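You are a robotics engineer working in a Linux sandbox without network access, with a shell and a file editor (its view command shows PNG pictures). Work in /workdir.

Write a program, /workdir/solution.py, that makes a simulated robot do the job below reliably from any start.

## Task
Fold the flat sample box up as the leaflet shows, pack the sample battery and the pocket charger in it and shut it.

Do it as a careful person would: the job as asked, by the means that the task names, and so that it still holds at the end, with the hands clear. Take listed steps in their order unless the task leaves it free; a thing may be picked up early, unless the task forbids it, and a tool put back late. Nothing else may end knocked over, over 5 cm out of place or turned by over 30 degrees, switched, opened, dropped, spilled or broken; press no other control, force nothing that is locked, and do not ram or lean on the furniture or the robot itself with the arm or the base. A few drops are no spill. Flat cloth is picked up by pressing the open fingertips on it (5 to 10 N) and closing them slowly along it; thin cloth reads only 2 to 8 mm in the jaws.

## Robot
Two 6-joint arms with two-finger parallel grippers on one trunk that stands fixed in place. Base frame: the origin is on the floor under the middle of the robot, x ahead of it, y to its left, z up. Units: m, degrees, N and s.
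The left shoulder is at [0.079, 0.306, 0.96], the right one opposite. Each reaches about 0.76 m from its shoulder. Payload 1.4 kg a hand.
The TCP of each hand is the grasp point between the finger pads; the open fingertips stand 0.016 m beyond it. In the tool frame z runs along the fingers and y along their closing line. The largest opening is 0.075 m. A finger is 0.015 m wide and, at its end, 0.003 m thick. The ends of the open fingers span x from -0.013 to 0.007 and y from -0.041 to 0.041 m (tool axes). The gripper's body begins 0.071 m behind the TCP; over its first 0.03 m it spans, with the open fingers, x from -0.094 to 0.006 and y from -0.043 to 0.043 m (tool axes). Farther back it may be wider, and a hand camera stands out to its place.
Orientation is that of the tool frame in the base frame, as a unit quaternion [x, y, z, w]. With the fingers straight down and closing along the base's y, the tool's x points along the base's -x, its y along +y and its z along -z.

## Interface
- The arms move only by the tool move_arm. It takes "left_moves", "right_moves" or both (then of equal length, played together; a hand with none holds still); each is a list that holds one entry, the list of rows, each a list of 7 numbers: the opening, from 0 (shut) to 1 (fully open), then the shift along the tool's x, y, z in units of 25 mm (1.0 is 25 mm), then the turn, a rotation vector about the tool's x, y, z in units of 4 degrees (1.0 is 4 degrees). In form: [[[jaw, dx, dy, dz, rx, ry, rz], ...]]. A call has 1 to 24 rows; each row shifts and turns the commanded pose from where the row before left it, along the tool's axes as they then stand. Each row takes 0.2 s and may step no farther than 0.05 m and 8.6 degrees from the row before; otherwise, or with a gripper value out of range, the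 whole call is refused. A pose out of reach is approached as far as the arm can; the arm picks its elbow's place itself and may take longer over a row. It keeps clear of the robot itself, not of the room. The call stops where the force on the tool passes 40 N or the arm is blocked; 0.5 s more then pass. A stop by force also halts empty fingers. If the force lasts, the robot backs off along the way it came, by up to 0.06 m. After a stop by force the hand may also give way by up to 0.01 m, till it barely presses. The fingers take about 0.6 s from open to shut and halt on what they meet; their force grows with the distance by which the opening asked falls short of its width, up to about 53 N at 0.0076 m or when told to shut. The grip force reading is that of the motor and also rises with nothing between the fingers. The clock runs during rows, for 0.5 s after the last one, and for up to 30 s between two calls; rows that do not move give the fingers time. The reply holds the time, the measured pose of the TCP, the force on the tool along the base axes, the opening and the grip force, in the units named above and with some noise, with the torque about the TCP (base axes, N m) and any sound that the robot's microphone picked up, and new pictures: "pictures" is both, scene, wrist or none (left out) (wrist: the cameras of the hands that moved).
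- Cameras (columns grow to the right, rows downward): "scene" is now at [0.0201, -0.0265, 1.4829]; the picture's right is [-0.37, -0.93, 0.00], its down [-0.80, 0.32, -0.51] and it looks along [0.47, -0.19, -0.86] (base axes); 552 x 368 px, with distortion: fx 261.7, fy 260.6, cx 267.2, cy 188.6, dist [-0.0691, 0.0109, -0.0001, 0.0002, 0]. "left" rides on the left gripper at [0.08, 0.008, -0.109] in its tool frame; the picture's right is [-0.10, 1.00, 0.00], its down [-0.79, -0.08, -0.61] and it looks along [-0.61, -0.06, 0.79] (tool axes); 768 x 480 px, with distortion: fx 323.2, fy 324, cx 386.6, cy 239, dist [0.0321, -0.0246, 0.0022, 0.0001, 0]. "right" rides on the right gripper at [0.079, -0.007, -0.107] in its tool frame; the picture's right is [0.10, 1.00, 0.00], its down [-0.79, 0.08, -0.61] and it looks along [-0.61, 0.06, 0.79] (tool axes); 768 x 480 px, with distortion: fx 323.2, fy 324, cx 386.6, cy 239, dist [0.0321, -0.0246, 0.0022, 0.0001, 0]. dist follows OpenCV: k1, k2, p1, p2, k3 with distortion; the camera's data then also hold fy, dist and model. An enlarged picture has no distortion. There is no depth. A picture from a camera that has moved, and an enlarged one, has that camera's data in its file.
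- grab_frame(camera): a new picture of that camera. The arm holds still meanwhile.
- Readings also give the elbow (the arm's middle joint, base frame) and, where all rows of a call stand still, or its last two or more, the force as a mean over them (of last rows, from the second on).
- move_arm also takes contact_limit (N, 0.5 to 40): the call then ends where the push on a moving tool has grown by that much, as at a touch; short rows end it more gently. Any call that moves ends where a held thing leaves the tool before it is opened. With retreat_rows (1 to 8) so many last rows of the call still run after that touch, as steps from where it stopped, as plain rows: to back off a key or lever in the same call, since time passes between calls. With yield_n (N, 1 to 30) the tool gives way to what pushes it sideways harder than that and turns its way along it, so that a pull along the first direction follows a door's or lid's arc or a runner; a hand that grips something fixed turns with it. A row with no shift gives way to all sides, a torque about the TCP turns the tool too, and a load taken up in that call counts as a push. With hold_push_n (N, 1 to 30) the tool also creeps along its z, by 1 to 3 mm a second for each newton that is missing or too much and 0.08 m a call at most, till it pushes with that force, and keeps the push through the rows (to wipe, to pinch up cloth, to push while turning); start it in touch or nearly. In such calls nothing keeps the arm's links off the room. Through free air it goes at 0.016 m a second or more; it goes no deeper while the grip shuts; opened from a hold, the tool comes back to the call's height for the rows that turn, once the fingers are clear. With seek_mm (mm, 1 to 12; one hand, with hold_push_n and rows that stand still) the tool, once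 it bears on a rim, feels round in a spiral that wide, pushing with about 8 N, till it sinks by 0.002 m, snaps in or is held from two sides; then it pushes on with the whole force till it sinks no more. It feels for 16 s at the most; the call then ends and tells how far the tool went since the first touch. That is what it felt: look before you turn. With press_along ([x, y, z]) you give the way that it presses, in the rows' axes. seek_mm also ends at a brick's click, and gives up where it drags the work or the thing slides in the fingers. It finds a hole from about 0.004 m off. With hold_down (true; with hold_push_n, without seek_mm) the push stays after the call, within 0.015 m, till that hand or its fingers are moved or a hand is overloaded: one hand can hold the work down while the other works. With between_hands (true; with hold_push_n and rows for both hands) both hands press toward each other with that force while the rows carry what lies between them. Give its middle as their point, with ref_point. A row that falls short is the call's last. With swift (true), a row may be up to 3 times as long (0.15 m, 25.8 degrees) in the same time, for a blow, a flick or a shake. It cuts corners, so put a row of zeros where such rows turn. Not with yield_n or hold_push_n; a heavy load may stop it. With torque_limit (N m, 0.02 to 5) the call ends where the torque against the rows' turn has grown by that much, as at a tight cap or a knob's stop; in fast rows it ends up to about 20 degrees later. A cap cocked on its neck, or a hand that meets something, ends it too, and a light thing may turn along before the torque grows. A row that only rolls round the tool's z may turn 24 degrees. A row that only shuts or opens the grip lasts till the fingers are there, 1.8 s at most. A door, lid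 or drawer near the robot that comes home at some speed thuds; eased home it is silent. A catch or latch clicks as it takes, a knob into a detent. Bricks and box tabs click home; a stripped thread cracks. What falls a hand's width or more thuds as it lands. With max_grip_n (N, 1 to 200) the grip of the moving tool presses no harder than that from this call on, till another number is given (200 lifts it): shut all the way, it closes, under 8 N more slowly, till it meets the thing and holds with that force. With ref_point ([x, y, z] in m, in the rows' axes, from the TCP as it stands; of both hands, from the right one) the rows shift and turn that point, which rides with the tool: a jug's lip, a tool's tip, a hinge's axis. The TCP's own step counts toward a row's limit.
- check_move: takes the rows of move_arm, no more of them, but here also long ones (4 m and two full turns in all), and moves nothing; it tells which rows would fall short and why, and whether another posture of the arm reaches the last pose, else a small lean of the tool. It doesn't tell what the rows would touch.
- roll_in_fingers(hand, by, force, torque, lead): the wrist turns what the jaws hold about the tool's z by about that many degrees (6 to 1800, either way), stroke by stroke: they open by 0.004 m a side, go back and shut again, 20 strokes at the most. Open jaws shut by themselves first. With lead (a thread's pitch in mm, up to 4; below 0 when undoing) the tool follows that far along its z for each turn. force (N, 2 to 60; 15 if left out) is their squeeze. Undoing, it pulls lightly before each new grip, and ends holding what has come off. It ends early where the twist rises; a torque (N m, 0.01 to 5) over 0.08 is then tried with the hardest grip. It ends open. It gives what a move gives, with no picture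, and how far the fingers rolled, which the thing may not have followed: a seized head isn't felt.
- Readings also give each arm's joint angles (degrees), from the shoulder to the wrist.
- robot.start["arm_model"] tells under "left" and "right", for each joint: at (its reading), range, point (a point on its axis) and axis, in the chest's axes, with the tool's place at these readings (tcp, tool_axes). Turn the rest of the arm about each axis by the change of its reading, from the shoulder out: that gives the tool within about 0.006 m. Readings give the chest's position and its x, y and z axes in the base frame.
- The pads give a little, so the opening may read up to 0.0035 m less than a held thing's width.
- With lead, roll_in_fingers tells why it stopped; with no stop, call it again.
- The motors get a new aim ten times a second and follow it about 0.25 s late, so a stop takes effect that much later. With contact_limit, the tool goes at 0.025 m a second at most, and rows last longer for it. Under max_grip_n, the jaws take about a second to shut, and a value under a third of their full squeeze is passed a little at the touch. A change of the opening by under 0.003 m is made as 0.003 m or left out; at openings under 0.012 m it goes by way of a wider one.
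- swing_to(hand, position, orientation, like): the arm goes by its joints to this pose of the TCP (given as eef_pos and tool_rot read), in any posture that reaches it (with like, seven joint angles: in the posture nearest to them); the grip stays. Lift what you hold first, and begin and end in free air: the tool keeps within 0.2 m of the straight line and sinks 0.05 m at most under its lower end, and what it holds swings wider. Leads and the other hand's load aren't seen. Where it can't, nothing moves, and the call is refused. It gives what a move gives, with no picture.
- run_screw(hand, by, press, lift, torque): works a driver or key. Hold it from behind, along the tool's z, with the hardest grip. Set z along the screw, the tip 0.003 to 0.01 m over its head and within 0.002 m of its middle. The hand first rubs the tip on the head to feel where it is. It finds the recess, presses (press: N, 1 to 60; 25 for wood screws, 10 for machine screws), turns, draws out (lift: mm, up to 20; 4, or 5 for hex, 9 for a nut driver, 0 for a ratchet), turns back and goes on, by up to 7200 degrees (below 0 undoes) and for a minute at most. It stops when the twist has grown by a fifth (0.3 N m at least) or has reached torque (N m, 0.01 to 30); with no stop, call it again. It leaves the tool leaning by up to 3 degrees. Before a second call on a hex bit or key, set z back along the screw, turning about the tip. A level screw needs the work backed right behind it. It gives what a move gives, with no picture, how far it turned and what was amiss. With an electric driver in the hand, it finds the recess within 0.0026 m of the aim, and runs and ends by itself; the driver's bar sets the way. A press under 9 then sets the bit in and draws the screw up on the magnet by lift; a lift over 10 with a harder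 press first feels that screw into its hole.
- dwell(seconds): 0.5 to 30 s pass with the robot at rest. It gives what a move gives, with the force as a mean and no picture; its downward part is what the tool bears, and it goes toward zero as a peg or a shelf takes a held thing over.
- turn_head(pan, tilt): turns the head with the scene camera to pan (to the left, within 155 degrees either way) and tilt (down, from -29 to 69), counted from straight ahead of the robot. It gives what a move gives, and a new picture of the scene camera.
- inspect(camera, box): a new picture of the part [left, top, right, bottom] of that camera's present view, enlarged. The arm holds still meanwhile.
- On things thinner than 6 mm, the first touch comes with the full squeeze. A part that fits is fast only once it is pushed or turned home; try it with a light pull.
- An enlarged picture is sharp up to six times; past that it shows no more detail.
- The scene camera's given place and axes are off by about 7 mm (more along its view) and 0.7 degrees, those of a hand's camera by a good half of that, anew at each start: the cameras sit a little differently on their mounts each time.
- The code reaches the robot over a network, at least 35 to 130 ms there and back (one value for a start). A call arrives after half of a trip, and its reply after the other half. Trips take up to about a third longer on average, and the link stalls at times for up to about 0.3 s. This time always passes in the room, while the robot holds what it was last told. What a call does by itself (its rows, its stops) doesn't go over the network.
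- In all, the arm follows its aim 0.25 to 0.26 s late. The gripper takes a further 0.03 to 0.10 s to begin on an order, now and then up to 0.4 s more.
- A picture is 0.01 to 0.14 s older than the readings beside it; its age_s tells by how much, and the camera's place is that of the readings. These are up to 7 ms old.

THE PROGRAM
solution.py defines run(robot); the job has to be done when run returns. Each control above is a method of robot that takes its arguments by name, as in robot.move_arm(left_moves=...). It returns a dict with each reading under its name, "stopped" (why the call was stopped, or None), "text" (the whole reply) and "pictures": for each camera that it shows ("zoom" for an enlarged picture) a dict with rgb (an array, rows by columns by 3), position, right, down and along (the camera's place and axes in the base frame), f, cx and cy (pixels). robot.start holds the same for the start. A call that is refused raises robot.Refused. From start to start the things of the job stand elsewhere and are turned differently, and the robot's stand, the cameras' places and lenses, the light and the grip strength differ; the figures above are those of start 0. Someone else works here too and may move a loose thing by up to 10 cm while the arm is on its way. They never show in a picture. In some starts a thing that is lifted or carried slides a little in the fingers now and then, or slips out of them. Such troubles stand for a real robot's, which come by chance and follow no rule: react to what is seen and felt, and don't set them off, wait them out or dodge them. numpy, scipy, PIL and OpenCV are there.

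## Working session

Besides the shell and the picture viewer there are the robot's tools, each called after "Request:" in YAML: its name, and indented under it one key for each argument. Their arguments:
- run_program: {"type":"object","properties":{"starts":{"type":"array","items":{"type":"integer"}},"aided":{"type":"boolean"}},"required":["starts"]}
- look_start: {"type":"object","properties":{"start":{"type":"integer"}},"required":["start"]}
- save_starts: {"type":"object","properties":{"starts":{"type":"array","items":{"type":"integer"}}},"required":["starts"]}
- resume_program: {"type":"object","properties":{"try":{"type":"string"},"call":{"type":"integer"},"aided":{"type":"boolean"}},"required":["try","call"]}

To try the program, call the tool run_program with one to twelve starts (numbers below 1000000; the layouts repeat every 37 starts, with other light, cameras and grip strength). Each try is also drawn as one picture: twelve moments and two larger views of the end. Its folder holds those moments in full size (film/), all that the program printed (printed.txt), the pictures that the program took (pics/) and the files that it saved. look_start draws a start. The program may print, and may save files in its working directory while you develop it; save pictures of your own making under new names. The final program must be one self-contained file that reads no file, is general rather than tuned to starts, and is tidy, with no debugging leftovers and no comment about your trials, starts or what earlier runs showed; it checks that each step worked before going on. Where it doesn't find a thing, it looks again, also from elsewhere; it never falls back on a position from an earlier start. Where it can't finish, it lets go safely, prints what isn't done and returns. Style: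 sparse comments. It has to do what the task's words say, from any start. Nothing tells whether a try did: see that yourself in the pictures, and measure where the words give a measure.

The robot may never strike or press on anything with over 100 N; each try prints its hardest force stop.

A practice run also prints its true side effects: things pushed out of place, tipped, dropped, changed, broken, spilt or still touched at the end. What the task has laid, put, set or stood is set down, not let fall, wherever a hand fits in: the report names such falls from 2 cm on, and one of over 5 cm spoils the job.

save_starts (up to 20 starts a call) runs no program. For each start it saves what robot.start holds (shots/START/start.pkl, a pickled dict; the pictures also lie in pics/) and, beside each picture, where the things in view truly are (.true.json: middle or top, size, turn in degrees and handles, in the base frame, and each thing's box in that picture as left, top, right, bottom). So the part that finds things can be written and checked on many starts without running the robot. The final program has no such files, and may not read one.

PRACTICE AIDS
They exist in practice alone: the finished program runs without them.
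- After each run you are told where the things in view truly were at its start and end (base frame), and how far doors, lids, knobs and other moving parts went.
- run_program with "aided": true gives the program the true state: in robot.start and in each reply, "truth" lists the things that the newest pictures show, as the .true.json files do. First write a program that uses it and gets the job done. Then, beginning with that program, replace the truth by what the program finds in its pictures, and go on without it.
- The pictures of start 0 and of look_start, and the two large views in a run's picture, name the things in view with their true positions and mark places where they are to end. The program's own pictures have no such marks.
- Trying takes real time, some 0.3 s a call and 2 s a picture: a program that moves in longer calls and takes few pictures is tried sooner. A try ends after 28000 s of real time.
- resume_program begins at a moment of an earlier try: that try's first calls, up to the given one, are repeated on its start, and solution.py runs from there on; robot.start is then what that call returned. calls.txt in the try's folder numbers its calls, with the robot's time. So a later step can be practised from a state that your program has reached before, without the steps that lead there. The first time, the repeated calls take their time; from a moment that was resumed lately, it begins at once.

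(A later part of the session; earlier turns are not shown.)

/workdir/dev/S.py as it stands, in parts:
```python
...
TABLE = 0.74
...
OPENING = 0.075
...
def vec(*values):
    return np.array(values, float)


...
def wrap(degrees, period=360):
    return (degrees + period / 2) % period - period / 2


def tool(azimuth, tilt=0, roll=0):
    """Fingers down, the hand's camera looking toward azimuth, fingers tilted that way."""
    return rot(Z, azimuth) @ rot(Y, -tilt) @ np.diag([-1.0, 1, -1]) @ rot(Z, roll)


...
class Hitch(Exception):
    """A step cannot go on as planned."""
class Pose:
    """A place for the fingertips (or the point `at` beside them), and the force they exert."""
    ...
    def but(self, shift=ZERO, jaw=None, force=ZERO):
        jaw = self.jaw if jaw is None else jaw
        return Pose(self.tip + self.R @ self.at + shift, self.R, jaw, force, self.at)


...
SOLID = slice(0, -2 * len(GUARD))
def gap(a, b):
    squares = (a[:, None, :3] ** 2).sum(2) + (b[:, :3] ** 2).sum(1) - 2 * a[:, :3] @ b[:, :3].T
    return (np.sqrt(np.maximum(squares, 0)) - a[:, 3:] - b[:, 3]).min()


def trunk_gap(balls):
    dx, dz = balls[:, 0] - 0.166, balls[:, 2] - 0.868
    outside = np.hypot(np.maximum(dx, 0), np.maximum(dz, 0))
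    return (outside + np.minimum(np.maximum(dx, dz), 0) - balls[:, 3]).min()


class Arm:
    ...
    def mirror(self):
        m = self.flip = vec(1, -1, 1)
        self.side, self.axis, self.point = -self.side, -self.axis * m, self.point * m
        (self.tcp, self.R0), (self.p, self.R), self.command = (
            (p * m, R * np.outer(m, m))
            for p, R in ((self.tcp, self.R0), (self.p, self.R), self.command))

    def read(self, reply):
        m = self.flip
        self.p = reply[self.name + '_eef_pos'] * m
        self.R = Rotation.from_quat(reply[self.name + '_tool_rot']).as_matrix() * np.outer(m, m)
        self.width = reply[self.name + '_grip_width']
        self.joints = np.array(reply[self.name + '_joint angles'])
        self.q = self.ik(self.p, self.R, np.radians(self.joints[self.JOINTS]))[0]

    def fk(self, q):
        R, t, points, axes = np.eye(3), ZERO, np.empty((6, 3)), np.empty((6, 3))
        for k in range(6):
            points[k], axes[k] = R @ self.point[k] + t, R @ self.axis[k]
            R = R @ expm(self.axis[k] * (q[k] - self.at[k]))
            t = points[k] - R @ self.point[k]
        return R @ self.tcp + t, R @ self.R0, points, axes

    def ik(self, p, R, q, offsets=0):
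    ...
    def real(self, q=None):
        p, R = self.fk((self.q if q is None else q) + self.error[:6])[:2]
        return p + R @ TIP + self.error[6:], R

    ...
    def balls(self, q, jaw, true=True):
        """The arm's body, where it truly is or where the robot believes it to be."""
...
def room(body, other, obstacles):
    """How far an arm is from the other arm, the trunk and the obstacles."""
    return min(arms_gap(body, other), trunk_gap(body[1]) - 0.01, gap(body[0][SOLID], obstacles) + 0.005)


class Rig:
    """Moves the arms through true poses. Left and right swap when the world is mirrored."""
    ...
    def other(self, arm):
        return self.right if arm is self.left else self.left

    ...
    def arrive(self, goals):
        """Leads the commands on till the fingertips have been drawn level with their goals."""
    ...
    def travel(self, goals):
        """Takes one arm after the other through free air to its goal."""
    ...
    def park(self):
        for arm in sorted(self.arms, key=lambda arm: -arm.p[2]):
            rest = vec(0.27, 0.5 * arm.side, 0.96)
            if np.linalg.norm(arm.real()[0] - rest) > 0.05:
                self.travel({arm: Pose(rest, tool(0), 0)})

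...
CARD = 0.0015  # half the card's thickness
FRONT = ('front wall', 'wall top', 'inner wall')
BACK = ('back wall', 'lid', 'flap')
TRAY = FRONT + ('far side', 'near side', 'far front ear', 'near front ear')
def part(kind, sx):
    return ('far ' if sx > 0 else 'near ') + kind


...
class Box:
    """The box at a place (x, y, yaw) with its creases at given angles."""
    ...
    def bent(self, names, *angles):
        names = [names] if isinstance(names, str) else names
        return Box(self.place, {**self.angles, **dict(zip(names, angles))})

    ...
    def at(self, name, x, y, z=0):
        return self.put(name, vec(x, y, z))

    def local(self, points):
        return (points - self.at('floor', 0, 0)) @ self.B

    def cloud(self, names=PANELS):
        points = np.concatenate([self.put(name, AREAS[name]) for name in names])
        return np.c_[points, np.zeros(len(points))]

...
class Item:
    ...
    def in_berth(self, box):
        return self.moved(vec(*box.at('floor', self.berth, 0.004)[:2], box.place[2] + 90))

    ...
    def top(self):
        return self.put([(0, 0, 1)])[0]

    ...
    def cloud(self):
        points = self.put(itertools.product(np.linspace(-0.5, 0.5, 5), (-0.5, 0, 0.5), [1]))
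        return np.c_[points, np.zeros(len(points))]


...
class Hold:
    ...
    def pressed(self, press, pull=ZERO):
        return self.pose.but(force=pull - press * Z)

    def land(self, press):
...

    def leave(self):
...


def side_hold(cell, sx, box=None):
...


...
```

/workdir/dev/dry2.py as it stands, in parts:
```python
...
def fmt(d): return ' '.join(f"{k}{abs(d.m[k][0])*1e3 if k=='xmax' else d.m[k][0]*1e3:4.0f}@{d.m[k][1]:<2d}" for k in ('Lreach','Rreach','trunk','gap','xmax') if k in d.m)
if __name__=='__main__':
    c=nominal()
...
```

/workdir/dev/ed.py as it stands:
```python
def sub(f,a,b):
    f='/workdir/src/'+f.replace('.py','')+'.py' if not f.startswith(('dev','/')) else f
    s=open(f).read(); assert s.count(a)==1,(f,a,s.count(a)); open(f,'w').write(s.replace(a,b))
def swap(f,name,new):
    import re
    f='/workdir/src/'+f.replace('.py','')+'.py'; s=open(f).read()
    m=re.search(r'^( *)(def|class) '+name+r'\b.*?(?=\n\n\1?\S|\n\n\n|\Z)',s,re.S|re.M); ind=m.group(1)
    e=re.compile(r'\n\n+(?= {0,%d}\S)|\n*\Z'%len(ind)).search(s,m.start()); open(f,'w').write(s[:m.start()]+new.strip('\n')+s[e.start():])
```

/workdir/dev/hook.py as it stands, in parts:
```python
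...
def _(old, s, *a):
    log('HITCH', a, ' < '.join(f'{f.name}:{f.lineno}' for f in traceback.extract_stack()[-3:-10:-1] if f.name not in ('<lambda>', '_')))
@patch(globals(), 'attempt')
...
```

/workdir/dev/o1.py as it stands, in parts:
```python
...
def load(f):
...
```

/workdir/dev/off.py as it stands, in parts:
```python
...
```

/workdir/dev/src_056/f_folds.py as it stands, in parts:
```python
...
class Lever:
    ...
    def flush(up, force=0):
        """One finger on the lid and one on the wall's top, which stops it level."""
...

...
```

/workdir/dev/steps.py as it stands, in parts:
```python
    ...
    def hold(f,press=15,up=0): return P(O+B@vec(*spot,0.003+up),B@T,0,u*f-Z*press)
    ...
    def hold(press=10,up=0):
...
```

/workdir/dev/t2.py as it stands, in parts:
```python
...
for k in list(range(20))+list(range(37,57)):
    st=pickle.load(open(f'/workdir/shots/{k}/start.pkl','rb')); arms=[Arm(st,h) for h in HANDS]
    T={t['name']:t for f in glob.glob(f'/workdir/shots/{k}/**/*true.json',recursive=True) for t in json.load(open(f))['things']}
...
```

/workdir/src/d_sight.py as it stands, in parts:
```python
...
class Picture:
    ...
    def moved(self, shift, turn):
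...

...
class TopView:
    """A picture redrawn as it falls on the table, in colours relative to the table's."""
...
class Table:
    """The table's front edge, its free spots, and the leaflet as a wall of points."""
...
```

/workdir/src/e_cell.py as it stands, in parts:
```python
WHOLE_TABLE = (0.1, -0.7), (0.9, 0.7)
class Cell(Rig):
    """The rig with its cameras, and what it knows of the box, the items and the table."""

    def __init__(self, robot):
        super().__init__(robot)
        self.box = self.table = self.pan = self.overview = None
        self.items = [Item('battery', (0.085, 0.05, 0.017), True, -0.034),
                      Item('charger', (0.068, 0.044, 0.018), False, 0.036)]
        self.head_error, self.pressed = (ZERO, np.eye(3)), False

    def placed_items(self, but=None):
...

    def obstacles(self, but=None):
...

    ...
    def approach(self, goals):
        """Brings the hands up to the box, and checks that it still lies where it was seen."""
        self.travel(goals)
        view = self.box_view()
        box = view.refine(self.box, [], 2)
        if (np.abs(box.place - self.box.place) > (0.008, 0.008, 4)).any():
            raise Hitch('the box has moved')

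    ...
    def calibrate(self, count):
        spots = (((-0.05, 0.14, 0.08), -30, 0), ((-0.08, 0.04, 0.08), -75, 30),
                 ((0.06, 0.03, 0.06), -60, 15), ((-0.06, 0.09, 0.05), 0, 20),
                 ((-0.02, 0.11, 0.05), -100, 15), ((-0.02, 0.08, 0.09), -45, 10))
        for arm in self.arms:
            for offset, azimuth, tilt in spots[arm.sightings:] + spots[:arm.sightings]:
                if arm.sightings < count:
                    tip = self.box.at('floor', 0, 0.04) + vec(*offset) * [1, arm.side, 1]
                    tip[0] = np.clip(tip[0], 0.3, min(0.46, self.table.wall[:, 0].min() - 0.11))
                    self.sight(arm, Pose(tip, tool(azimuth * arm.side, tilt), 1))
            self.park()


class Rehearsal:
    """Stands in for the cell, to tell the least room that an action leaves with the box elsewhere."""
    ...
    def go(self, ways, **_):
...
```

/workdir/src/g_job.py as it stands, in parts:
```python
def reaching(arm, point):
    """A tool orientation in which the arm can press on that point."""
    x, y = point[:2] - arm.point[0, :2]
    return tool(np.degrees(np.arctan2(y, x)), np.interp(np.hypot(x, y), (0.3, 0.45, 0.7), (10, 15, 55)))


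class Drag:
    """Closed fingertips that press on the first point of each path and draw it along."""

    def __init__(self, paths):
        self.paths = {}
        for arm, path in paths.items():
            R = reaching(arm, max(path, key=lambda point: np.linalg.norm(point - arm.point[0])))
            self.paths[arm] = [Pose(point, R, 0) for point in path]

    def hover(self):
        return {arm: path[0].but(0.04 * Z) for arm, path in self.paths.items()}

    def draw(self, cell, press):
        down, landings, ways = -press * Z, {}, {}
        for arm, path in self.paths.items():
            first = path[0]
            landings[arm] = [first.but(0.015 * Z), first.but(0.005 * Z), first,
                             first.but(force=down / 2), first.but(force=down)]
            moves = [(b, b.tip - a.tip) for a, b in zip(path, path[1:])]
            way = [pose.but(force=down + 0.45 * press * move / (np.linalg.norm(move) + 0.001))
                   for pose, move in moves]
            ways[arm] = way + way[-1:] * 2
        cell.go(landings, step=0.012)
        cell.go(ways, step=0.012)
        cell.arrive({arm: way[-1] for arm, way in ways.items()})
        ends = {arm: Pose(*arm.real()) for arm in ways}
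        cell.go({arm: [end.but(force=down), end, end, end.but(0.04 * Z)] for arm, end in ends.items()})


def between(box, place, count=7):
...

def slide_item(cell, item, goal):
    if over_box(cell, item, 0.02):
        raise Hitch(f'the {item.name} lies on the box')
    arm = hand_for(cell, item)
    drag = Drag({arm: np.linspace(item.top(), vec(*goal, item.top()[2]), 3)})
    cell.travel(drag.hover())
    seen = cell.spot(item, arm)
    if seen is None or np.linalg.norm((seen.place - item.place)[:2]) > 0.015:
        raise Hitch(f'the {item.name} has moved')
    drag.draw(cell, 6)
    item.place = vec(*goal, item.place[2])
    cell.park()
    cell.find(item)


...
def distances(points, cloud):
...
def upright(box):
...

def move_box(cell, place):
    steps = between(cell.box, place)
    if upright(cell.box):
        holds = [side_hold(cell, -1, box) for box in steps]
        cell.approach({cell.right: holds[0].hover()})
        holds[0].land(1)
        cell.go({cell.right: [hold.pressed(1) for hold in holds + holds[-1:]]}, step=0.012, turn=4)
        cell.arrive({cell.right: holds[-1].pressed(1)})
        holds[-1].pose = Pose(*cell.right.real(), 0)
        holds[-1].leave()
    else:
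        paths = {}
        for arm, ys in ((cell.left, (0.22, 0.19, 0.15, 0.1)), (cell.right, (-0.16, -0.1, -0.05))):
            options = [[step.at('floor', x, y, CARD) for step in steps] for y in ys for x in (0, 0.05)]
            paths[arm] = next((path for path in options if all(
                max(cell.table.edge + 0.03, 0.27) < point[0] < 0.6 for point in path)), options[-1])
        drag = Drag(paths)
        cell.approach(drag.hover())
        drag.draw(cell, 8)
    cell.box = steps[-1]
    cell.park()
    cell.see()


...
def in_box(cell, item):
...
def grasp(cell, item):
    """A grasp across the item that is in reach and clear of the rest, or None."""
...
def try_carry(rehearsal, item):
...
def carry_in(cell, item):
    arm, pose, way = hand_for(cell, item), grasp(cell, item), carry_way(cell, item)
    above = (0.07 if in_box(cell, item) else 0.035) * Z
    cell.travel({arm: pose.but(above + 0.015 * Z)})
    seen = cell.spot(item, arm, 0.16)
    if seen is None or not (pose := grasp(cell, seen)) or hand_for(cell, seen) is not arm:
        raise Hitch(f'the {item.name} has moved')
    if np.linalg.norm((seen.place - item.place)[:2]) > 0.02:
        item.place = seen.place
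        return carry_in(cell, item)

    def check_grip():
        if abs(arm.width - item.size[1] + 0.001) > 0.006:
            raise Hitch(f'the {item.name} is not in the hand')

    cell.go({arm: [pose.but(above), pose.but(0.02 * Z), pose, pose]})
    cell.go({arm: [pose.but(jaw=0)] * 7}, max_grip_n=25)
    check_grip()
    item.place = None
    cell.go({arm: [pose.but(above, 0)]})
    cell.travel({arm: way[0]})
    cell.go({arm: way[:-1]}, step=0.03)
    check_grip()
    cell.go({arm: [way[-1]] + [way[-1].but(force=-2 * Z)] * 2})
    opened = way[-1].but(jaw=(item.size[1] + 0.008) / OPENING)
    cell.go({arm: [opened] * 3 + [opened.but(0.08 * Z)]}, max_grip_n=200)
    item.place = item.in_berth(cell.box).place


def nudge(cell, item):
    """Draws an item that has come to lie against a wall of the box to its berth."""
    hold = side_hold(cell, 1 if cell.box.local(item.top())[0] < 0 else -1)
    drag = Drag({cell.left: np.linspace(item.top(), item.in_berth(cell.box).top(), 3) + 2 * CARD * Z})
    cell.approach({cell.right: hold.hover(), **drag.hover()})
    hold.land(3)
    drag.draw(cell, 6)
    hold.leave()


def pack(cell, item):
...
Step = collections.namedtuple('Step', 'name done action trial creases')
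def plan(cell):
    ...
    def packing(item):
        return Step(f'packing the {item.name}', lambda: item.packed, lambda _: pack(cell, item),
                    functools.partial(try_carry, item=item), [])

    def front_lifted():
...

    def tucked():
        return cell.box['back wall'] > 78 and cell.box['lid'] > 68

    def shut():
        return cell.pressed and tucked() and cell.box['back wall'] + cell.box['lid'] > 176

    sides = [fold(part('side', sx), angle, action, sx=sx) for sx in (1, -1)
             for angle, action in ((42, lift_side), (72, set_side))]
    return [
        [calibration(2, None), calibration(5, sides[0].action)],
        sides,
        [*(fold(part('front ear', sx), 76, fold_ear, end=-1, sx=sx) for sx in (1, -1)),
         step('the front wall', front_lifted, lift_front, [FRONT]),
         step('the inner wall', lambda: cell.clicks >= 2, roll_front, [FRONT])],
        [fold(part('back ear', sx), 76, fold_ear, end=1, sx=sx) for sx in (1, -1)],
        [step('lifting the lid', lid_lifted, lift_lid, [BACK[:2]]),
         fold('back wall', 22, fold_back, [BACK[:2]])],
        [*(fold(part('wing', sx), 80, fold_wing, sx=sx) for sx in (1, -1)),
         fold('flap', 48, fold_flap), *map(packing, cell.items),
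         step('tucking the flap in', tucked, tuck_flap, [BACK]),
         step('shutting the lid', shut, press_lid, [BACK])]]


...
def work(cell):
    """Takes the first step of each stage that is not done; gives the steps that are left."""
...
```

View /workdir/pics/s.png

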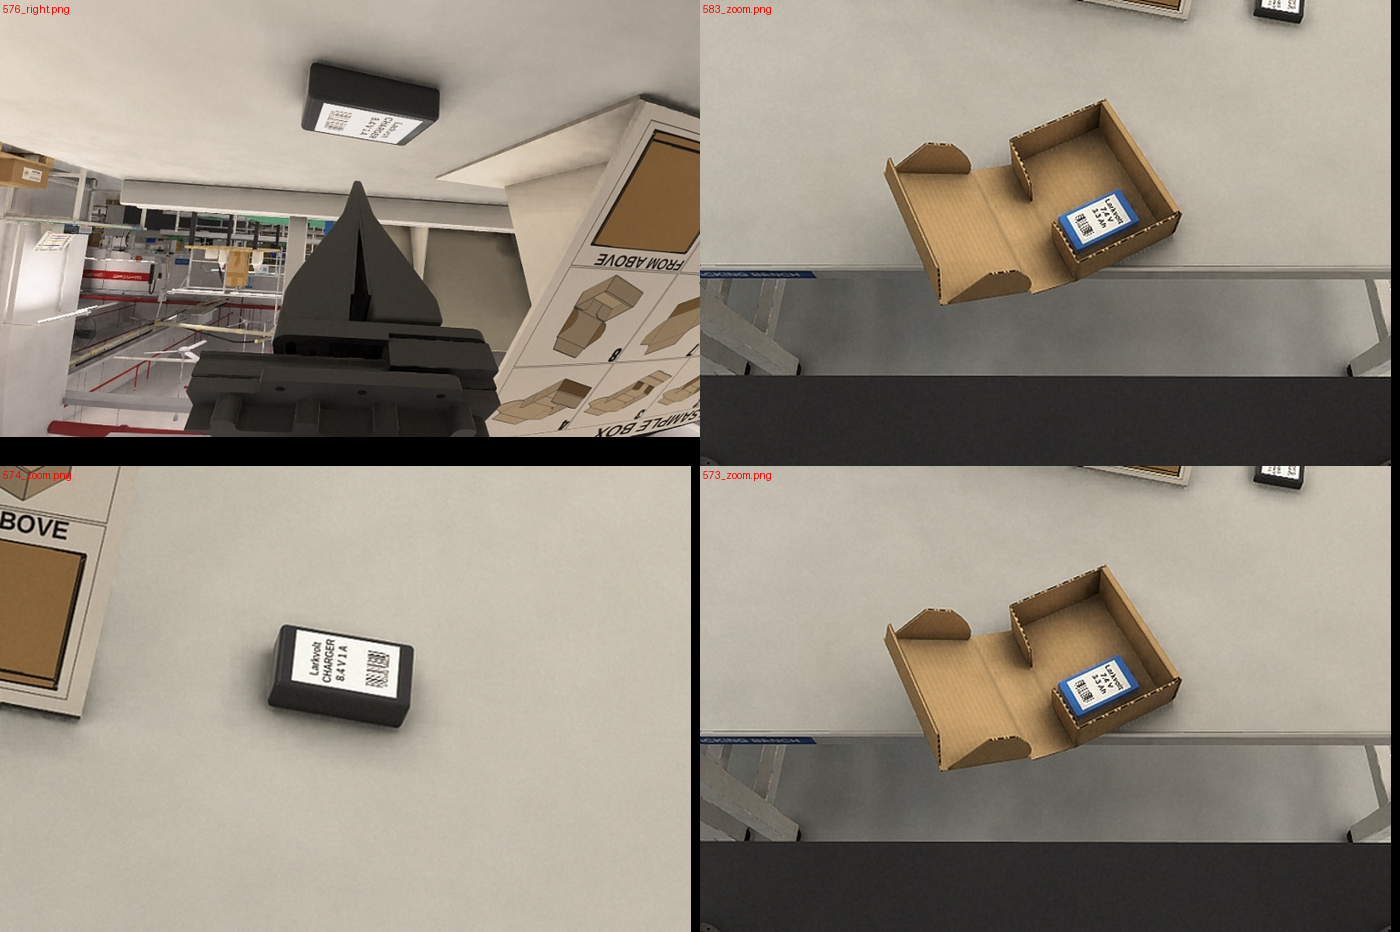

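```bash
cd /workdir; ls shots | tr '\n' ' '; ls shots/0 shots/0/pics; cat shots/0/pics/*scene*.true.json | head -c 1500; echo; grep -n "see box" runs/058_start18/log.txt | cut -c1-200
```

```text
0 1 10 11 12 13 14 15 16 17 18 19 2 3 37 38 39 4 40 41 42 43 44 45 46 47 48 49 5 50 51 52 53 54 55 56 6 7 8 9 shots/0:
pics
start.pkl

shots/0/pics:
000_left.json
000_left.png
000_left.true.json
000_right.json
000_right.png
000_right.true.json
000_scene.json
000_scene.png
000_scene.true.json
{"time_s": 0.0, "things": [{"name": "flat sample box", "centre": [0.532, -0.199, 0.741], "size": [0.173, 0.133, 0.003], "yaw": 30.0, "tilt": 0, "foot_top_z": [0.74, 0.743], "box": [234, 140, 297, 189]}, {"name": "sample battery", "centre": [0.548, 0.247, 0.748], "size": [0.05, 0.085, 0.017], "yaw": -120.0, "tilt": 0, "foot_top_z": [0.74, 0.757], "box": [123, 187, 149, 213]}, {"name": "flat sample box inside", "top": [0.531, -0.197, 0.743], "size": [0.146, 0.096], "yaw": 30.0}, {"name": "pocket charger", "centre": [0.454, -0.44, 0.749], "size": [0.044, 0.068, 0.018], "yaw": -175.0, "tilt": 0, "foot_top_z": [0.74, 0.758], "box": [325, 148, 349, 167]}, {"name": "flat sample box left front ear", "centre": [0.478, -0.336, 0.741], "handles": [[0.499, -0.35, 0.741]], "moves": "turns", "axis": [-0.87, -0.5, 0.0], "pivot": [0.462, -0.311, 0.741], "now": -0.0, "shut_open": [90.0, 0.0], "box": [297, 154, 316, 171]}, {"name": "flat sample box left side", "centre": [0.431, -0.256, 0.741], "moves": "turns", "axis": [-0.5, 0.87, 0.0], "pivot": [0.457, -0.242, 0.741], "now": -0.0, "shut_open": [90.0, 0.0], "box": [274, 164, 310, 198]}, {"name": "flat sample box lid flap", "centre": [0.397, 0.038, 0.741], "handles": [[0.388, 0.053, 0.741]], "moves": "turns", "axis": [0.87, 0.5, 0.0], "pivot": [0.409, 0.016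, 0.741], "now": -0.0, "shut_open": [90.0, 0.0], "box": [190, 200, 234, 237]}, {"name": "flat sample box left back ear", "centre": [0.385, -0.176, 0.741], "handles": [[0.384, -0.15, 0.741]],
1:[7 8s] see box 0.350 -0.115 14 err(6,7,-0.3)  1s
9:[28 30s] see box 0.350 -0.115 14 err(6,7,-0.3)  1s
14:[50 78s] see box 0.372 -0.134 3 err(5,7,-0.6)  1s
16:[62 107s] see box 0.372 -0.122 3 err(5,6,-0.6)  1s
23:[85 136s] see box 0.372 -0.122 3 err(5,6,-0.6)  1s
25:[100 181s] see box 0.372 -0.122 3 err(6,7,-0.6) S+~73 1s
30:[122 228s] see box 0.392 -0.065 16 err(6,7,0.2) S+~73 1s
31:[136 266s] see box 0.393 -0.065 17 err(7,8,0.0) S+~73 S-~66 1s
33:[149 309s] see box 0.393 -0.065 17 err(7,8,0.0) S+~73 S-~80 1s
35:[163 355s] see box 0.393 -0.069 14 err(6,6,0.0) S+~73 S-~80 FE+~93 1s
37:[177 398s] see box 0.392 -0.070 15 err(7,6,-0.4) S+~73 S-~78 FE+~93 FE-=90 1s
39:[192 441s] see box 0.392 -0.070 15 err(7,6,-0.4) S+~73 S-~78 FE+~94 FE-=90 fr=50 top=2(est 7) in=1 2s
42:[208 495s] see box 0.396 -0.071 15 err(5,7,-0.2) S+~90 S-~90 FE+~90 FE-=90 fr=90 top=88(est 81) in~98 1s
44:[222 541s] see box 0.397 -0.070 15 err(6,7,-0.2) S+~90 S-~90 FE+~90 FE-=90 fr=90 top=88(est 81) in~98 BE+~91 1s
47:[232 566s] see box 0.362 -0.046 0 err(6,7,-0.2) S+~90 S-~90 FE+~90 FE-=90 fr~90 top=88(est 81) in~98 BE+~91 1s
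48:[246 616s] see box 0.363 -0.045 0 err(6,8,-0.6) S+~90 S-~90 FE+~90 FE-=90 fr~90 top=88(est 81) in~98 BE+~91 BE-~93 1s
51:[255 638s] see box 0.364 -0.129 0 err(5,7,0.2) S+~90 S-=90 FE+=90 FE-=90 fr=90 top=88(est 81) in=91(est 98) BE+~91 BE-~93 1s
52:[270 683s] see box 0.365 -0.130 0 err(5,7,-0.6) S+~90 S-=90 FE+=90 FE-=90 fr=90 top=88(est 81) in=91(est 98) BE+~91 BE-~93 bk~6 lid~10 1s
55:[280 708s] see box 0.365 -0.107 0 err(6,7,0.0) S+~90 S-=90 FE+=90 FE-=90 fr=90 top=88(est 81) in=91(est 98) BE+~91 BE-~93 bk~6 lid~10 1s
56:[295 754s] see box 0.367 -0.107 0 err(5,9,0.0) S+~90 S-=90 FE+=90 FE-=90 fr=90 top=88(est 81) in=91(est 98) BE+~91 BE-~93 bk~40 lid~10 1s
59:[305 778s] see box 0.381 -0.058 20 err(5,10,-0.4) S+~90 S-~90 FE+~90 FE-=90 fr~90 top=88(est 81) in~98 BE+~91 BE-~93 bk~40 lid=13 1s
60:[319 819s] see box 0.382 -0.058 20 err(5,10,-0.4) S+~90 S-~90 FE+~90 FE-=90 fr~90 top=88(est 81) in~98 BE+~91 BE-~93 bk~36 lid=12 W+=90 1s
63:[330 844s] see box 0.429 -0.097 1 err(5,8,-0.6) S+~90 S-~90 FE+~90 FE-=90 fr=90 top=88(est 81) in=91(est 98) BE+~91 BE-~93 bk~36 lid~11 W+~92 1s
64:[345 890s] see box 0.429 -0.097 0 err(6,7,0.0) S+~90 S-~90 FE+~90 FE-=90 fr=90 top=88(est 81) in=91(est 98) BE+~91 BE-~93 bk~36 lid~11 flap=-2 W+~92 W-~92 1s
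66:[359 933s] see box 0.430 -0.097 0 err(6,7,-0.4) S+~90 S-~90 FE+~90 FE-=90 fr=90 top=88(est 81) in=91(est 98) BE+~91 BE-~93 bk~32 lid~11 flap=62 W+~92 W-~92 1s
69:[370 953s] see box 0.412 -0.056 0 err(5,10,-0.2) S+~90 S-~90 FE+~90 FE-=90 fr~90 top=88(est 81) in~98 BE+~91 BE-~93 bk~32 lid=13 flap=62 W+~92 W-=90 1s
72:[384 979s] see box 0.412 -0.056 0 err(6,9,0.0) S+~90 S-~90 FE+~90 FE-=90 fr~90 top=88(est 81) in~98 BE+~91 BE-~93 bk~32 lid=13 flap=62 W+~92 W-=90 1s
76:[398 1002s] see box 0.412 -0.056 0 err(6,9,0.0) S+~90 S-~90 FE+~90 FE-=90 fr~90 top=88(est 81) in~98 BE+~91 BE-~93 bk~32 lid=13 flap=62 W+~92 W-=90 0s
78:[423 1064s] see box 0.413 -0.059 -1 err(7,11,-0.1) S+~90 S-~90 FE+~90 FE-=90 fr~90 top=88(est 81) in~98 BE+~91 BE-~93 bk~90 lid~90 flap~64 W+~92 W-~92 2s
```

```bash
cd /workdir; cp -r src dev/src_059; cat > dev/w3.py <<'E'
from ed import *
s=open('/workdir/src/e_cell.py').read()
s+='''

def leeway(cell, ways):
    """The least room that the arms have along these ways, as far as it matters."""
    rehearsal = Rehearsal(cell, cell.box.place, lambda stand_in: stand_in.go(ways))
    return min(0.015, *rehearsal.rooms[2:])
'''
open('/workdir/src/e_cell.py','w').write(s)
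sub('e_cell','''                    self.sight(arm, Pose(tip, tool(azimuth * arm.side, tilt), 1))
''','''                    poses = [Pose(point, tool(azimuth * arm.side, tilt), 1)
                             for point in np.linspace(tip, (0.35, 0.2 * arm.side, tip[2]), 12)]
                    self.sight(arm, max(poses, key=lambda pose: leeway(self, {arm: [pose]})))
''')
swap('g_job','reaching','''
def reaching(arm, path):
    """Tool orientations in which the arm may press along the path, the most natural first."""
    x, y = max((point[:2] - arm.point[0, :2] for point in path), key=np.linalg.norm)
    azimuth = np.degrees(np.arctan2(y, x))
    tilt = np.interp(np.hypot(x, y), (0.3, 0.45, 0.7), (10, 15, 55))
    return [tool(azimuth + turn, tilt) for turn in (0, -30, 30, -60, 60)] + [tool(azimuth)]
''')
sub('g_job','''    """Closed fingertips that press on the first point of each path and draw it along."""

    def __init__(self, paths):
        self.paths = {}
        for arm, path in paths.items():
            R = reaching(arm, max(path, key=lambda point: np.linalg.norm(point - arm.point[0])))
            self.paths[arm] = [Pose(point, R, 0) for point in path]

    def hover(self):
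        return {arm: path[0].but(0.04 * Z) for arm, path in self.paths.items()}
''','''    """Closed fingertips that press on the first point of a path and draw it along."""

    def __init__(self, cell, choices):
        """Takes for each arm the first of its paths that leaves it room."""
        self.paths = {}
        for arm, paths in choices.items():
            options = [{**self.paths, arm: [Pose(point, R, 0, -8 * Z) for point in path]}
                       for path in paths for R in reaching(arm, path)]
            self.paths = max(options, key=lambda ways: leeway(cell, ways))

    def hover(self, height=0.04):
        return {arm: path[0].but(height * Z) for arm, path in self.paths.items()}
''')
sub('g_job','first = path[0]\n','first = path[0].but()\n')
sub('g_job','''    drag = Drag({arm: np.linspace(item.top(), vec(*goal, item.top()[2]), 3)})
    cell.travel(drag.hover())
    seen = cell.spot(item, arm)
    if seen is None or np.linalg.norm((seen.place - item.place)[:2]) > 0.015:
        raise Hitch(f'the {item.name} has moved')
''','''    drag = Drag(cell, {arm: [np.linspace(item.top(), vec(*goal, item.top()[2]), 3)]})
    cell.travel(drag.hover(0.09))
    seen = cell.spot(item, arm, 0.16)
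    if seen is None or np.linalg.norm((seen.place - item.place)[:2]) > 0.025:
        raise Hitch(f'the {item.name} has moved')
''')
swap('g_job','move_box','''
def move_box(cell, place):
    steps = between(cell.box, place)
    if upright(cell.box):
        holds = max(([side_hold(cell, sx, box) for box in steps] for sx in (-1, 1)),
                    key=lambda holds: min(leeway(cell, {cell.right: [hold.pressed(1) for hold in holds]}), 0.003))
        cell.approach({cell.right: holds[0].hover()})
        holds[0].land(1)
        cell.go({cell.right: [hold.pressed(1) for hold in holds + holds[-1:]]}, step=0.012, turn=4)
        cell.arrive({cell.right: holds[-1].pressed(1)})
        holds[-1].pose = Pose(*cell.right.real(), 0)
        holds[-1].leave()
    else:
        def paths(*ys):
            return [[box.at('floor', x, y, CARD) for box in steps[::2]] for y in ys for x in (0, 0.05, -0.05)]

        drag = Drag(cell, {cell.left: paths(0.22, 0.19, 0.15, 0.1), cell.right: paths(-0.16, -0.1, -0.05)})
        cell.approach(drag.hover())
        drag.draw(cell, 8)
    cell.box = steps[-1]
    cell.park()
    cell.see()
''')
sub('g_job','''    drag = Drag({cell.left: np.linspace(item.top(), item.in_berth(cell.box).top(), 3) + 2 * CARD * Z})
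''','''    path = np.linspace(item.top(), item.in_berth(cell.box).top(), 3) + 2 * CARD * Z
    drag = Drag(cell, {cell.left: [path]})
''')
sub('g_job','''        return Step(f'packing the {item.name}', lambda: item.packed, lambda _: pack(cell, item),
                    functools.partial(try_carry, item=item), [])
''','''        return Step(f'packing the {item.name}', lambda: item.packed, lambda _: pack(cell, item),
                    lambda rehearsal: grasp(cell, item) and try_carry(rehearsal, item), [])
''')
E
cd dev && python3 w3.py && cd .. && ./build && grep -n "steps\[::2\]" src/g_job.py
cat > dev/mock.py <<'E'
"""kinematic mock: python3 mock.py SEED... ; seed<20 = true layout, else shuffled. env DIST=1 disturbs"""
from off import *
import json,time,traceback
V=int(os.environ.get('V',0))
class W: pass
def say(*a):
    W.notes.append(' '.join(map(str,a)))
    if V: print('   ',W.notes[-1])
def truth(k):
    t={x['name']:x for x in json.load(open(f'/workdir/shots/{k}/pics/000_scene.true.json'))['things']}
    return t
TR={k:truth(k) for k in range(20)}
def wrapf(owner,name):
    def deco(f):
        old=getattr(owner,name); setattr(owner,name,lambda *a,**k:f(old,*a,**k))
    return deco
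def who():
    return '<'.join([f.name for f in traceback.extract_stack()[-3:-12:-1] if f.name not in('<lambda>','_','attempt','work','go','act')][:4])
@wrapf(S.Rig,'go')
def _(old,s,ways,step=0.02,turn=8,**o):
    rows=s.rows(ways,step,turn); w=who(); W.t+=0.2*max(map(len,rows.values()))+0.6
    free=w.startswith('travel'); obs=s.obstacles() if s.table else None; worst={}
    for i in range(max(map(len,rows.values()))):
        for arm in rows:
            row,q,cmd=rows[arm][i]; qc,miss=arm.ik(*cmd,arm.qc); arm.qc=qc; arm.jaw=row[0]; arm.aim=q; arm.command=cmd
            held=[it for it in W.items if np.linalg.norm(arm.real(q)[0][:2]-it.place[:2])<0.02 and arm.real(q)[0][2]<TABLE+.012] if 'max_grip_n' in o and row[0]==0 and o['max_grip_n']<100 else []
            if held: arm.held=held[0]
            if row[0]>0 and arm.held: arm.held.place=vec(*arm.real(q)[0][:2],W.box.place[2]+90); arm.held=None
            arm.width=arm.held.size[1] if arm.held else row[0]*OPENING
            b=arm.balls(qc,arm.jaw,False); o_=s.other(arm)
            c={'reach':0.003-miss,'trunk':trunk_gap(b)-0.002,'arms':gap(b,o_.balls(o_.qc,o_.jaw,False))}
            t=arm.balls(qc)[SOLID] if 0 else arm.balls(qc,arm.jaw)[SOLID]
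            if obs is not None:
                c['leaflet']=gap(t,s.table.wall)+.005
                if free: c['things']=gap(t,obs)+0.004; c['table']=(t[:,2]-t[:,3]).min()-TABLE
                else:
                    loose=[it.cloud() for it in s.placed_items() if not any(x in w for x in('carry','slide','nudge','draw')) and not in_box(s,it)]
                    if loose: c['item']=gap(t,np.concatenate(loose))
            for k,v in c.items():
                if v<worst.get((k,arm.name),0): worst[k,arm.name]=v
    for arm in rows: arm.q=arm.aim; arm.p,arm.R=arm.fk(arm.q)[:2]
    if worst: say('!!',w,{k:round(v*1e3) for k,v in worst.items()},'box',s.box and s.box.place)
@wrapf(S.Rig,'wait')
def _(old,s,t): W.t+=t
S.Cell.feel_card=lambda s,a:None
S.Cell.face=lambda s,p:None
S.Rig.reset_commands=lambda s:None
def see(s,*g): s.box=W.box; s.clicks=W.clicks
S.Cell.see=see
def disturb(kind,thing):
    if W.dist and W.dist[0]==kind:
        W.dist[1]-=1
        if W.dist[1]<0:
            W.dist=None
            for _ in range(200):
                a=W.r.uniform(0,6.3); new=thing.moved(thing.place+(W.r.uniform(.04,.1)*np.cos(a),W.r.uniform(.04,.1)*np.sin(a),W.r.uniform(-20,20)))
                rest=np.concatenate([t.cloud() for t in [W.box]+W.items if t is not thing and not (kind=='box' and in_box(W.cell,t))]+[W.cell.table.wall[W.cell.table.wall[:,2]<TABLE+.01]])
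                if new.place[0]>W.cell.table.edge+.05 and distances(new.cloud(),rest).min()>.015: break
            say('disturbed',kind,thing.place,'->',new.place)
            if kind=='box': shift_box(new.place)
            else: thing.place=new.place
def approach(s,goals):
    s.travel(goals); disturb('box',W.box)
    if (np.abs(W.box.place-s.box.place)>(.008,.008,4)).any(): raise Hitch('the box has moved')
S.Cell.approach=approach
def sight(s,arm,pose): s.approach({arm:pose}); arm.sightings+=1
S.Cell.sight=sight
def spot(s,item,arm=None,radius=.1):
    t=next(i for i in W.items if i.name==item.name)
    if arm: disturb('item',t)
    return item.moved(t.place.copy())
S.Cell.spot=spot
def find(s,item): item.place=s.spot(item).place
S.Cell.find=find
@wrapf(S.Hitch,'__init__')
def _(old,s,*a): say('!! HITCH',a,who())
def shift_box(place):
    new=W.box.moved(place)
    for it in W.items:
        l=W.box.local(it.top())
        if (abs(l[:2])<(.08,.06)).all(): it.place=vec(*new.at('floor',*l)[:2],it.place[2]+place[2]-W.box.place[2])
    W.box=new
@wrapf(S,'move_box')
def _(old,cell,place):
    say('move',cell.box.place,'->',place); W.moves+=1; W.goal=place; old(cell,place)
@wrapf(S.Hold,'leave')
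def _(old,s):
    if 'move_box' in who(): shift_box(W.goal+W.r.normal(0,1,3)*(.002,.002,.7))
    old(s)
@wrapf(S.Drag,'draw')
def _(old,s,cell,press):
    old(s,cell,press)
    if 'move_box' in who(): shift_box(W.goal+W.r.normal(0,1,3)*(.003,.004,1))
    else:
        p=next(iter(s.paths.values())); it=min(W.items,key=lambda i:np.linalg.norm(i.place[:2]-p[0].tip[:2])); it.place=it.place+(*(p[-1].tip-p[0].tip)[:2],W.r.normal(0,15))
@wrapf(S,'slide_item')
def _(old,cell,item,goal):
    say('slide',item.name,item.place,'->',goal); W.slides+=1
    d=min(distances(item.moved(vec(*p,item.place[2])).cloud(),cell.box.cloud()).min() for p in np.linspace(item.place[:2],goal,8))
    if d<0.008: say('!! slide crosses box',round(d*1e3))
    old(cell,item,goal)
def effect(name,f):
    @wrapf(S,name)
    def _(old,cell,**k):
        old(cell,**k)
        if not isinstance(cell,Rehearsal): say(name,k,cell.box.place); e=f(**k); W.box=W.box.bent(list(e),*e.values()); W.clicks=2*(W.box['inner wall']>90)
U=lambda a,b:W.r.uniform(a,b)
effect('lift_side',lambda sx:{part('side',sx):U(62,74)})
effect('set_side',lambda sx:{part('side',sx):U(76,82)})
effect('fold_ear',lambda end,sx:{part('front ear' if end<0 else 'back ear',sx):U(88,95)})
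effect('lift_front',lambda:dict(zip(FRONT,(U(42,55),5,2))))
effect('roll_front',lambda:dict(zip(TRAY,(90,81,98,90,90,90,90))))
effect('lift_lid',lambda:dict(zip(BACK,(U(4,7),U(6,11)))))
effect('fold_back',lambda:{'back wall':U(26,42),'lid':U(9,14)})
effect('fold_wing',lambda sx:{part('wing',sx):U(88,94)})
effect('fold_flap',lambda:{'flap':U(52,63)})
effect('tuck_flap',lambda:dict(zip(BACK,(88,84,80))))
effect('press_lid',lambda:dict(zip(BACK,(88,92,87))))
class Robot: Refused=KeyError
def one(seed):
    r=W.r=np.random.default_rng(seed); k=seed%20; W.notes=[]; W.t=W.moves=W.slides=W.clicks=0; t0=time.time()
    W.dist=[('box',int(r.integers(0,32))),('item',int(r.integers(0,2)))][int(r.random()<.4)] if os.environ.get('DIST') else None; W.dist=W.dist and list(W.dist)
    robot=Robot(); robot.start=pickle.load(open(f'/workdir/shots/{k}/start.pkl','rb')); cell=W.cell=Cell(robot)
    def place(t,name,add=0): return vec(*t[name]['centre'][:2],t[name]['yaw']+add)
    box=place(TR[k],'flat sample box'); items=[place(TR[k],n,90) if n in TR[k] else vec(.45,.4*s,20) for n,s in(('sample battery',1),('pocket charger',-1))]
    pic=Picture(robot.start['pictures']['scene'],cell.arms); m=1
    def things(b,its): return [Box(b)]+[i.moved(p) for i,p in zip(cell.items,its)]
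    table=Table(TopView(pic,*WHOLE_TABLE,0.004),things(box,items))
    x,y=np.meshgrid(np.arange(table.edge+.055,.85,.012),np.arange(-.6,.6,.012)); table.spots=np.c_[x.ravel(),y.ravel()]
    if seed>=20:
        foot=table.wall[table.wall[:,2]<TABLE+.01]
        for _ in range(3000):
            box=vec(r.uniform(.35,.54),r.uniform(-.21,.04),r.uniform(-37,37) if r.random()<.5 else r.uniform(120,195))
            items=[vec(r.uniform(.3,.6),r.uniform(.2,.48),r.uniform(0,180)),vec(r.uniform(.3,.72),r.uniform(-.5,-.23),r.uniform(0,180))]
            a,b,c=(t.cloud() for t in things(box,items))
            if min(distances(p,q).min() for p,q in((a,b),(a,c),(np.r_[a,b,c],foot)))>.03 and min(b[:,0].min(),c[:,0].min(),a[:,0].min()+.05)>table.edge+.01 and np.hypot(items[1][0]-.06,items[1][1]+.3)<.67: break
    if abs(wrap(box[2]))>90:
        cell.left,cell.right=cell.right,cell.left; box=vec(box[0],-box[1],wrap(180-box[2])); items=[p*(1,-1,-1) for p in items]; table.wall[:,1]*=-1
        for a in cell.arms: a.mirror()
    for a in cell.arms:
        a.qc=a.q; a.held=None; a.error=r.multivariate_normal(np.zeros(9),a.doubt)*.8; a.error[6:]=(a.error[6:]+r.normal(0,.004,3))
    W.box=cell.box=Box(box); W.items=[i.moved(p) for i,p in zip(cell.items,items)]
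    cell.park(); cell.table=table
    for i in cell.items: cell.find(i)
    import contextlib
    with contextlib.redirect_stdout(sys.stdout if V else io.StringIO()):
        try: left=work(cell)
        except Exception: left=traceback.format_exc()[-700:]
    bad=[n for n in W.notes if n.startswith(('!!','dist'))]
    print(f'{seed}: box {box} edge {table.edge:.3f} foot {table.wall[:,0].min():.2f} moves {W.moves} slides {W.slides} t {W.t:.0f} cpu {time.time()-t0:.0f}',left and f'LEFT {left[:2] if isinstance(left,list) else left}' or 'ok')
    for n in list(dict.fromkeys(bad))[:6]: print('     ',n[:200])
    sys.stdout.flush()
if __name__=='__main__':
    for a in sys.argv[1:]: one(int(a))
E
cd dev; export OMP_NUM_THREADS=1 OPENBLAS_NUM_THREADS=1; (timeout 500 python3 mock.py 0 9 17 > /tmp/m1.txt 2>&1 &  timeout 500 python3 mock.py 18 11 1 > /tmp/m2.txt 2>&1; wait); cat /tmp/m1.txt /tmp/m2.txt
```

```text
96:            return [[box.at('floor', x, y, CARD) for box in steps[::2]] for y in ys for x in (0, 0.05, -0.05)]
0: box [ 0.532 -0.199 30.   ] edge 0.304 foot 0.48 moves 8 slides 3 t 993 cpu 81 ok
      !! travel<slide_item<arrange {('leaflet', 'left'): -2, ('things', 'left'): -3} box [  0.4    -0.071 -65.922]
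      !! draw<slide_item<arrange {('leaflet', 'left'): -17} box [  0.4    -0.071 -65.922]
      !! draw<slide_item<arrange {('leaflet', 'left'): -14} box [  0.4    -0.071 -65.922]
      !! travel<park<one<<module> {('things', 'left'): -3} box [ 0.401 -0.049  1.108]
9: box [ 0.43  -0.001 57.   ] edge 0.268 foot 0.72 moves 9 slides 1 t 922 cpu 80 ok
      !! travel<park<one<<module> {('things', 'right'): -5} box [ 0.4   -0.049 -0.626]
17: box [ 0.475 -0.108 -2.   ] edge 0.314 foot 0.70 moves 7 slides 2 t 934 cpu 72 ok
      !! travel<park<one<<module> {('things', 'left'): -6} box [ 0.401 -0.051 -0.341]
18: box [ 0.35  -0.115 14.   ] edge 0.204 foot 0.58 moves 8 slides 2 t 931 cpu 71 ok
      !! travel<park<one<<module> {('things', 'left'): -5} box [ 0.429 -0.05  -0.419]
11: box [ 0.477 -0.061 -6.   ] edge 0.346 foot 0.67 moves 11 slides 2 t 957 cpu 94 ok
      !! travel<park<one<<module> {('things', 'left'): -4} box [ 0.411 -0.048  0.442]
1: box [ 0.511 -0.093 -5.   ] edge 0.312 foot 0.75 moves 10 slides 3 t 1004 cpu 88 ok
      !! travel<park<one<<module> {('things', 'left'): -3} box [ 0.401 -0.046 -0.208]
```

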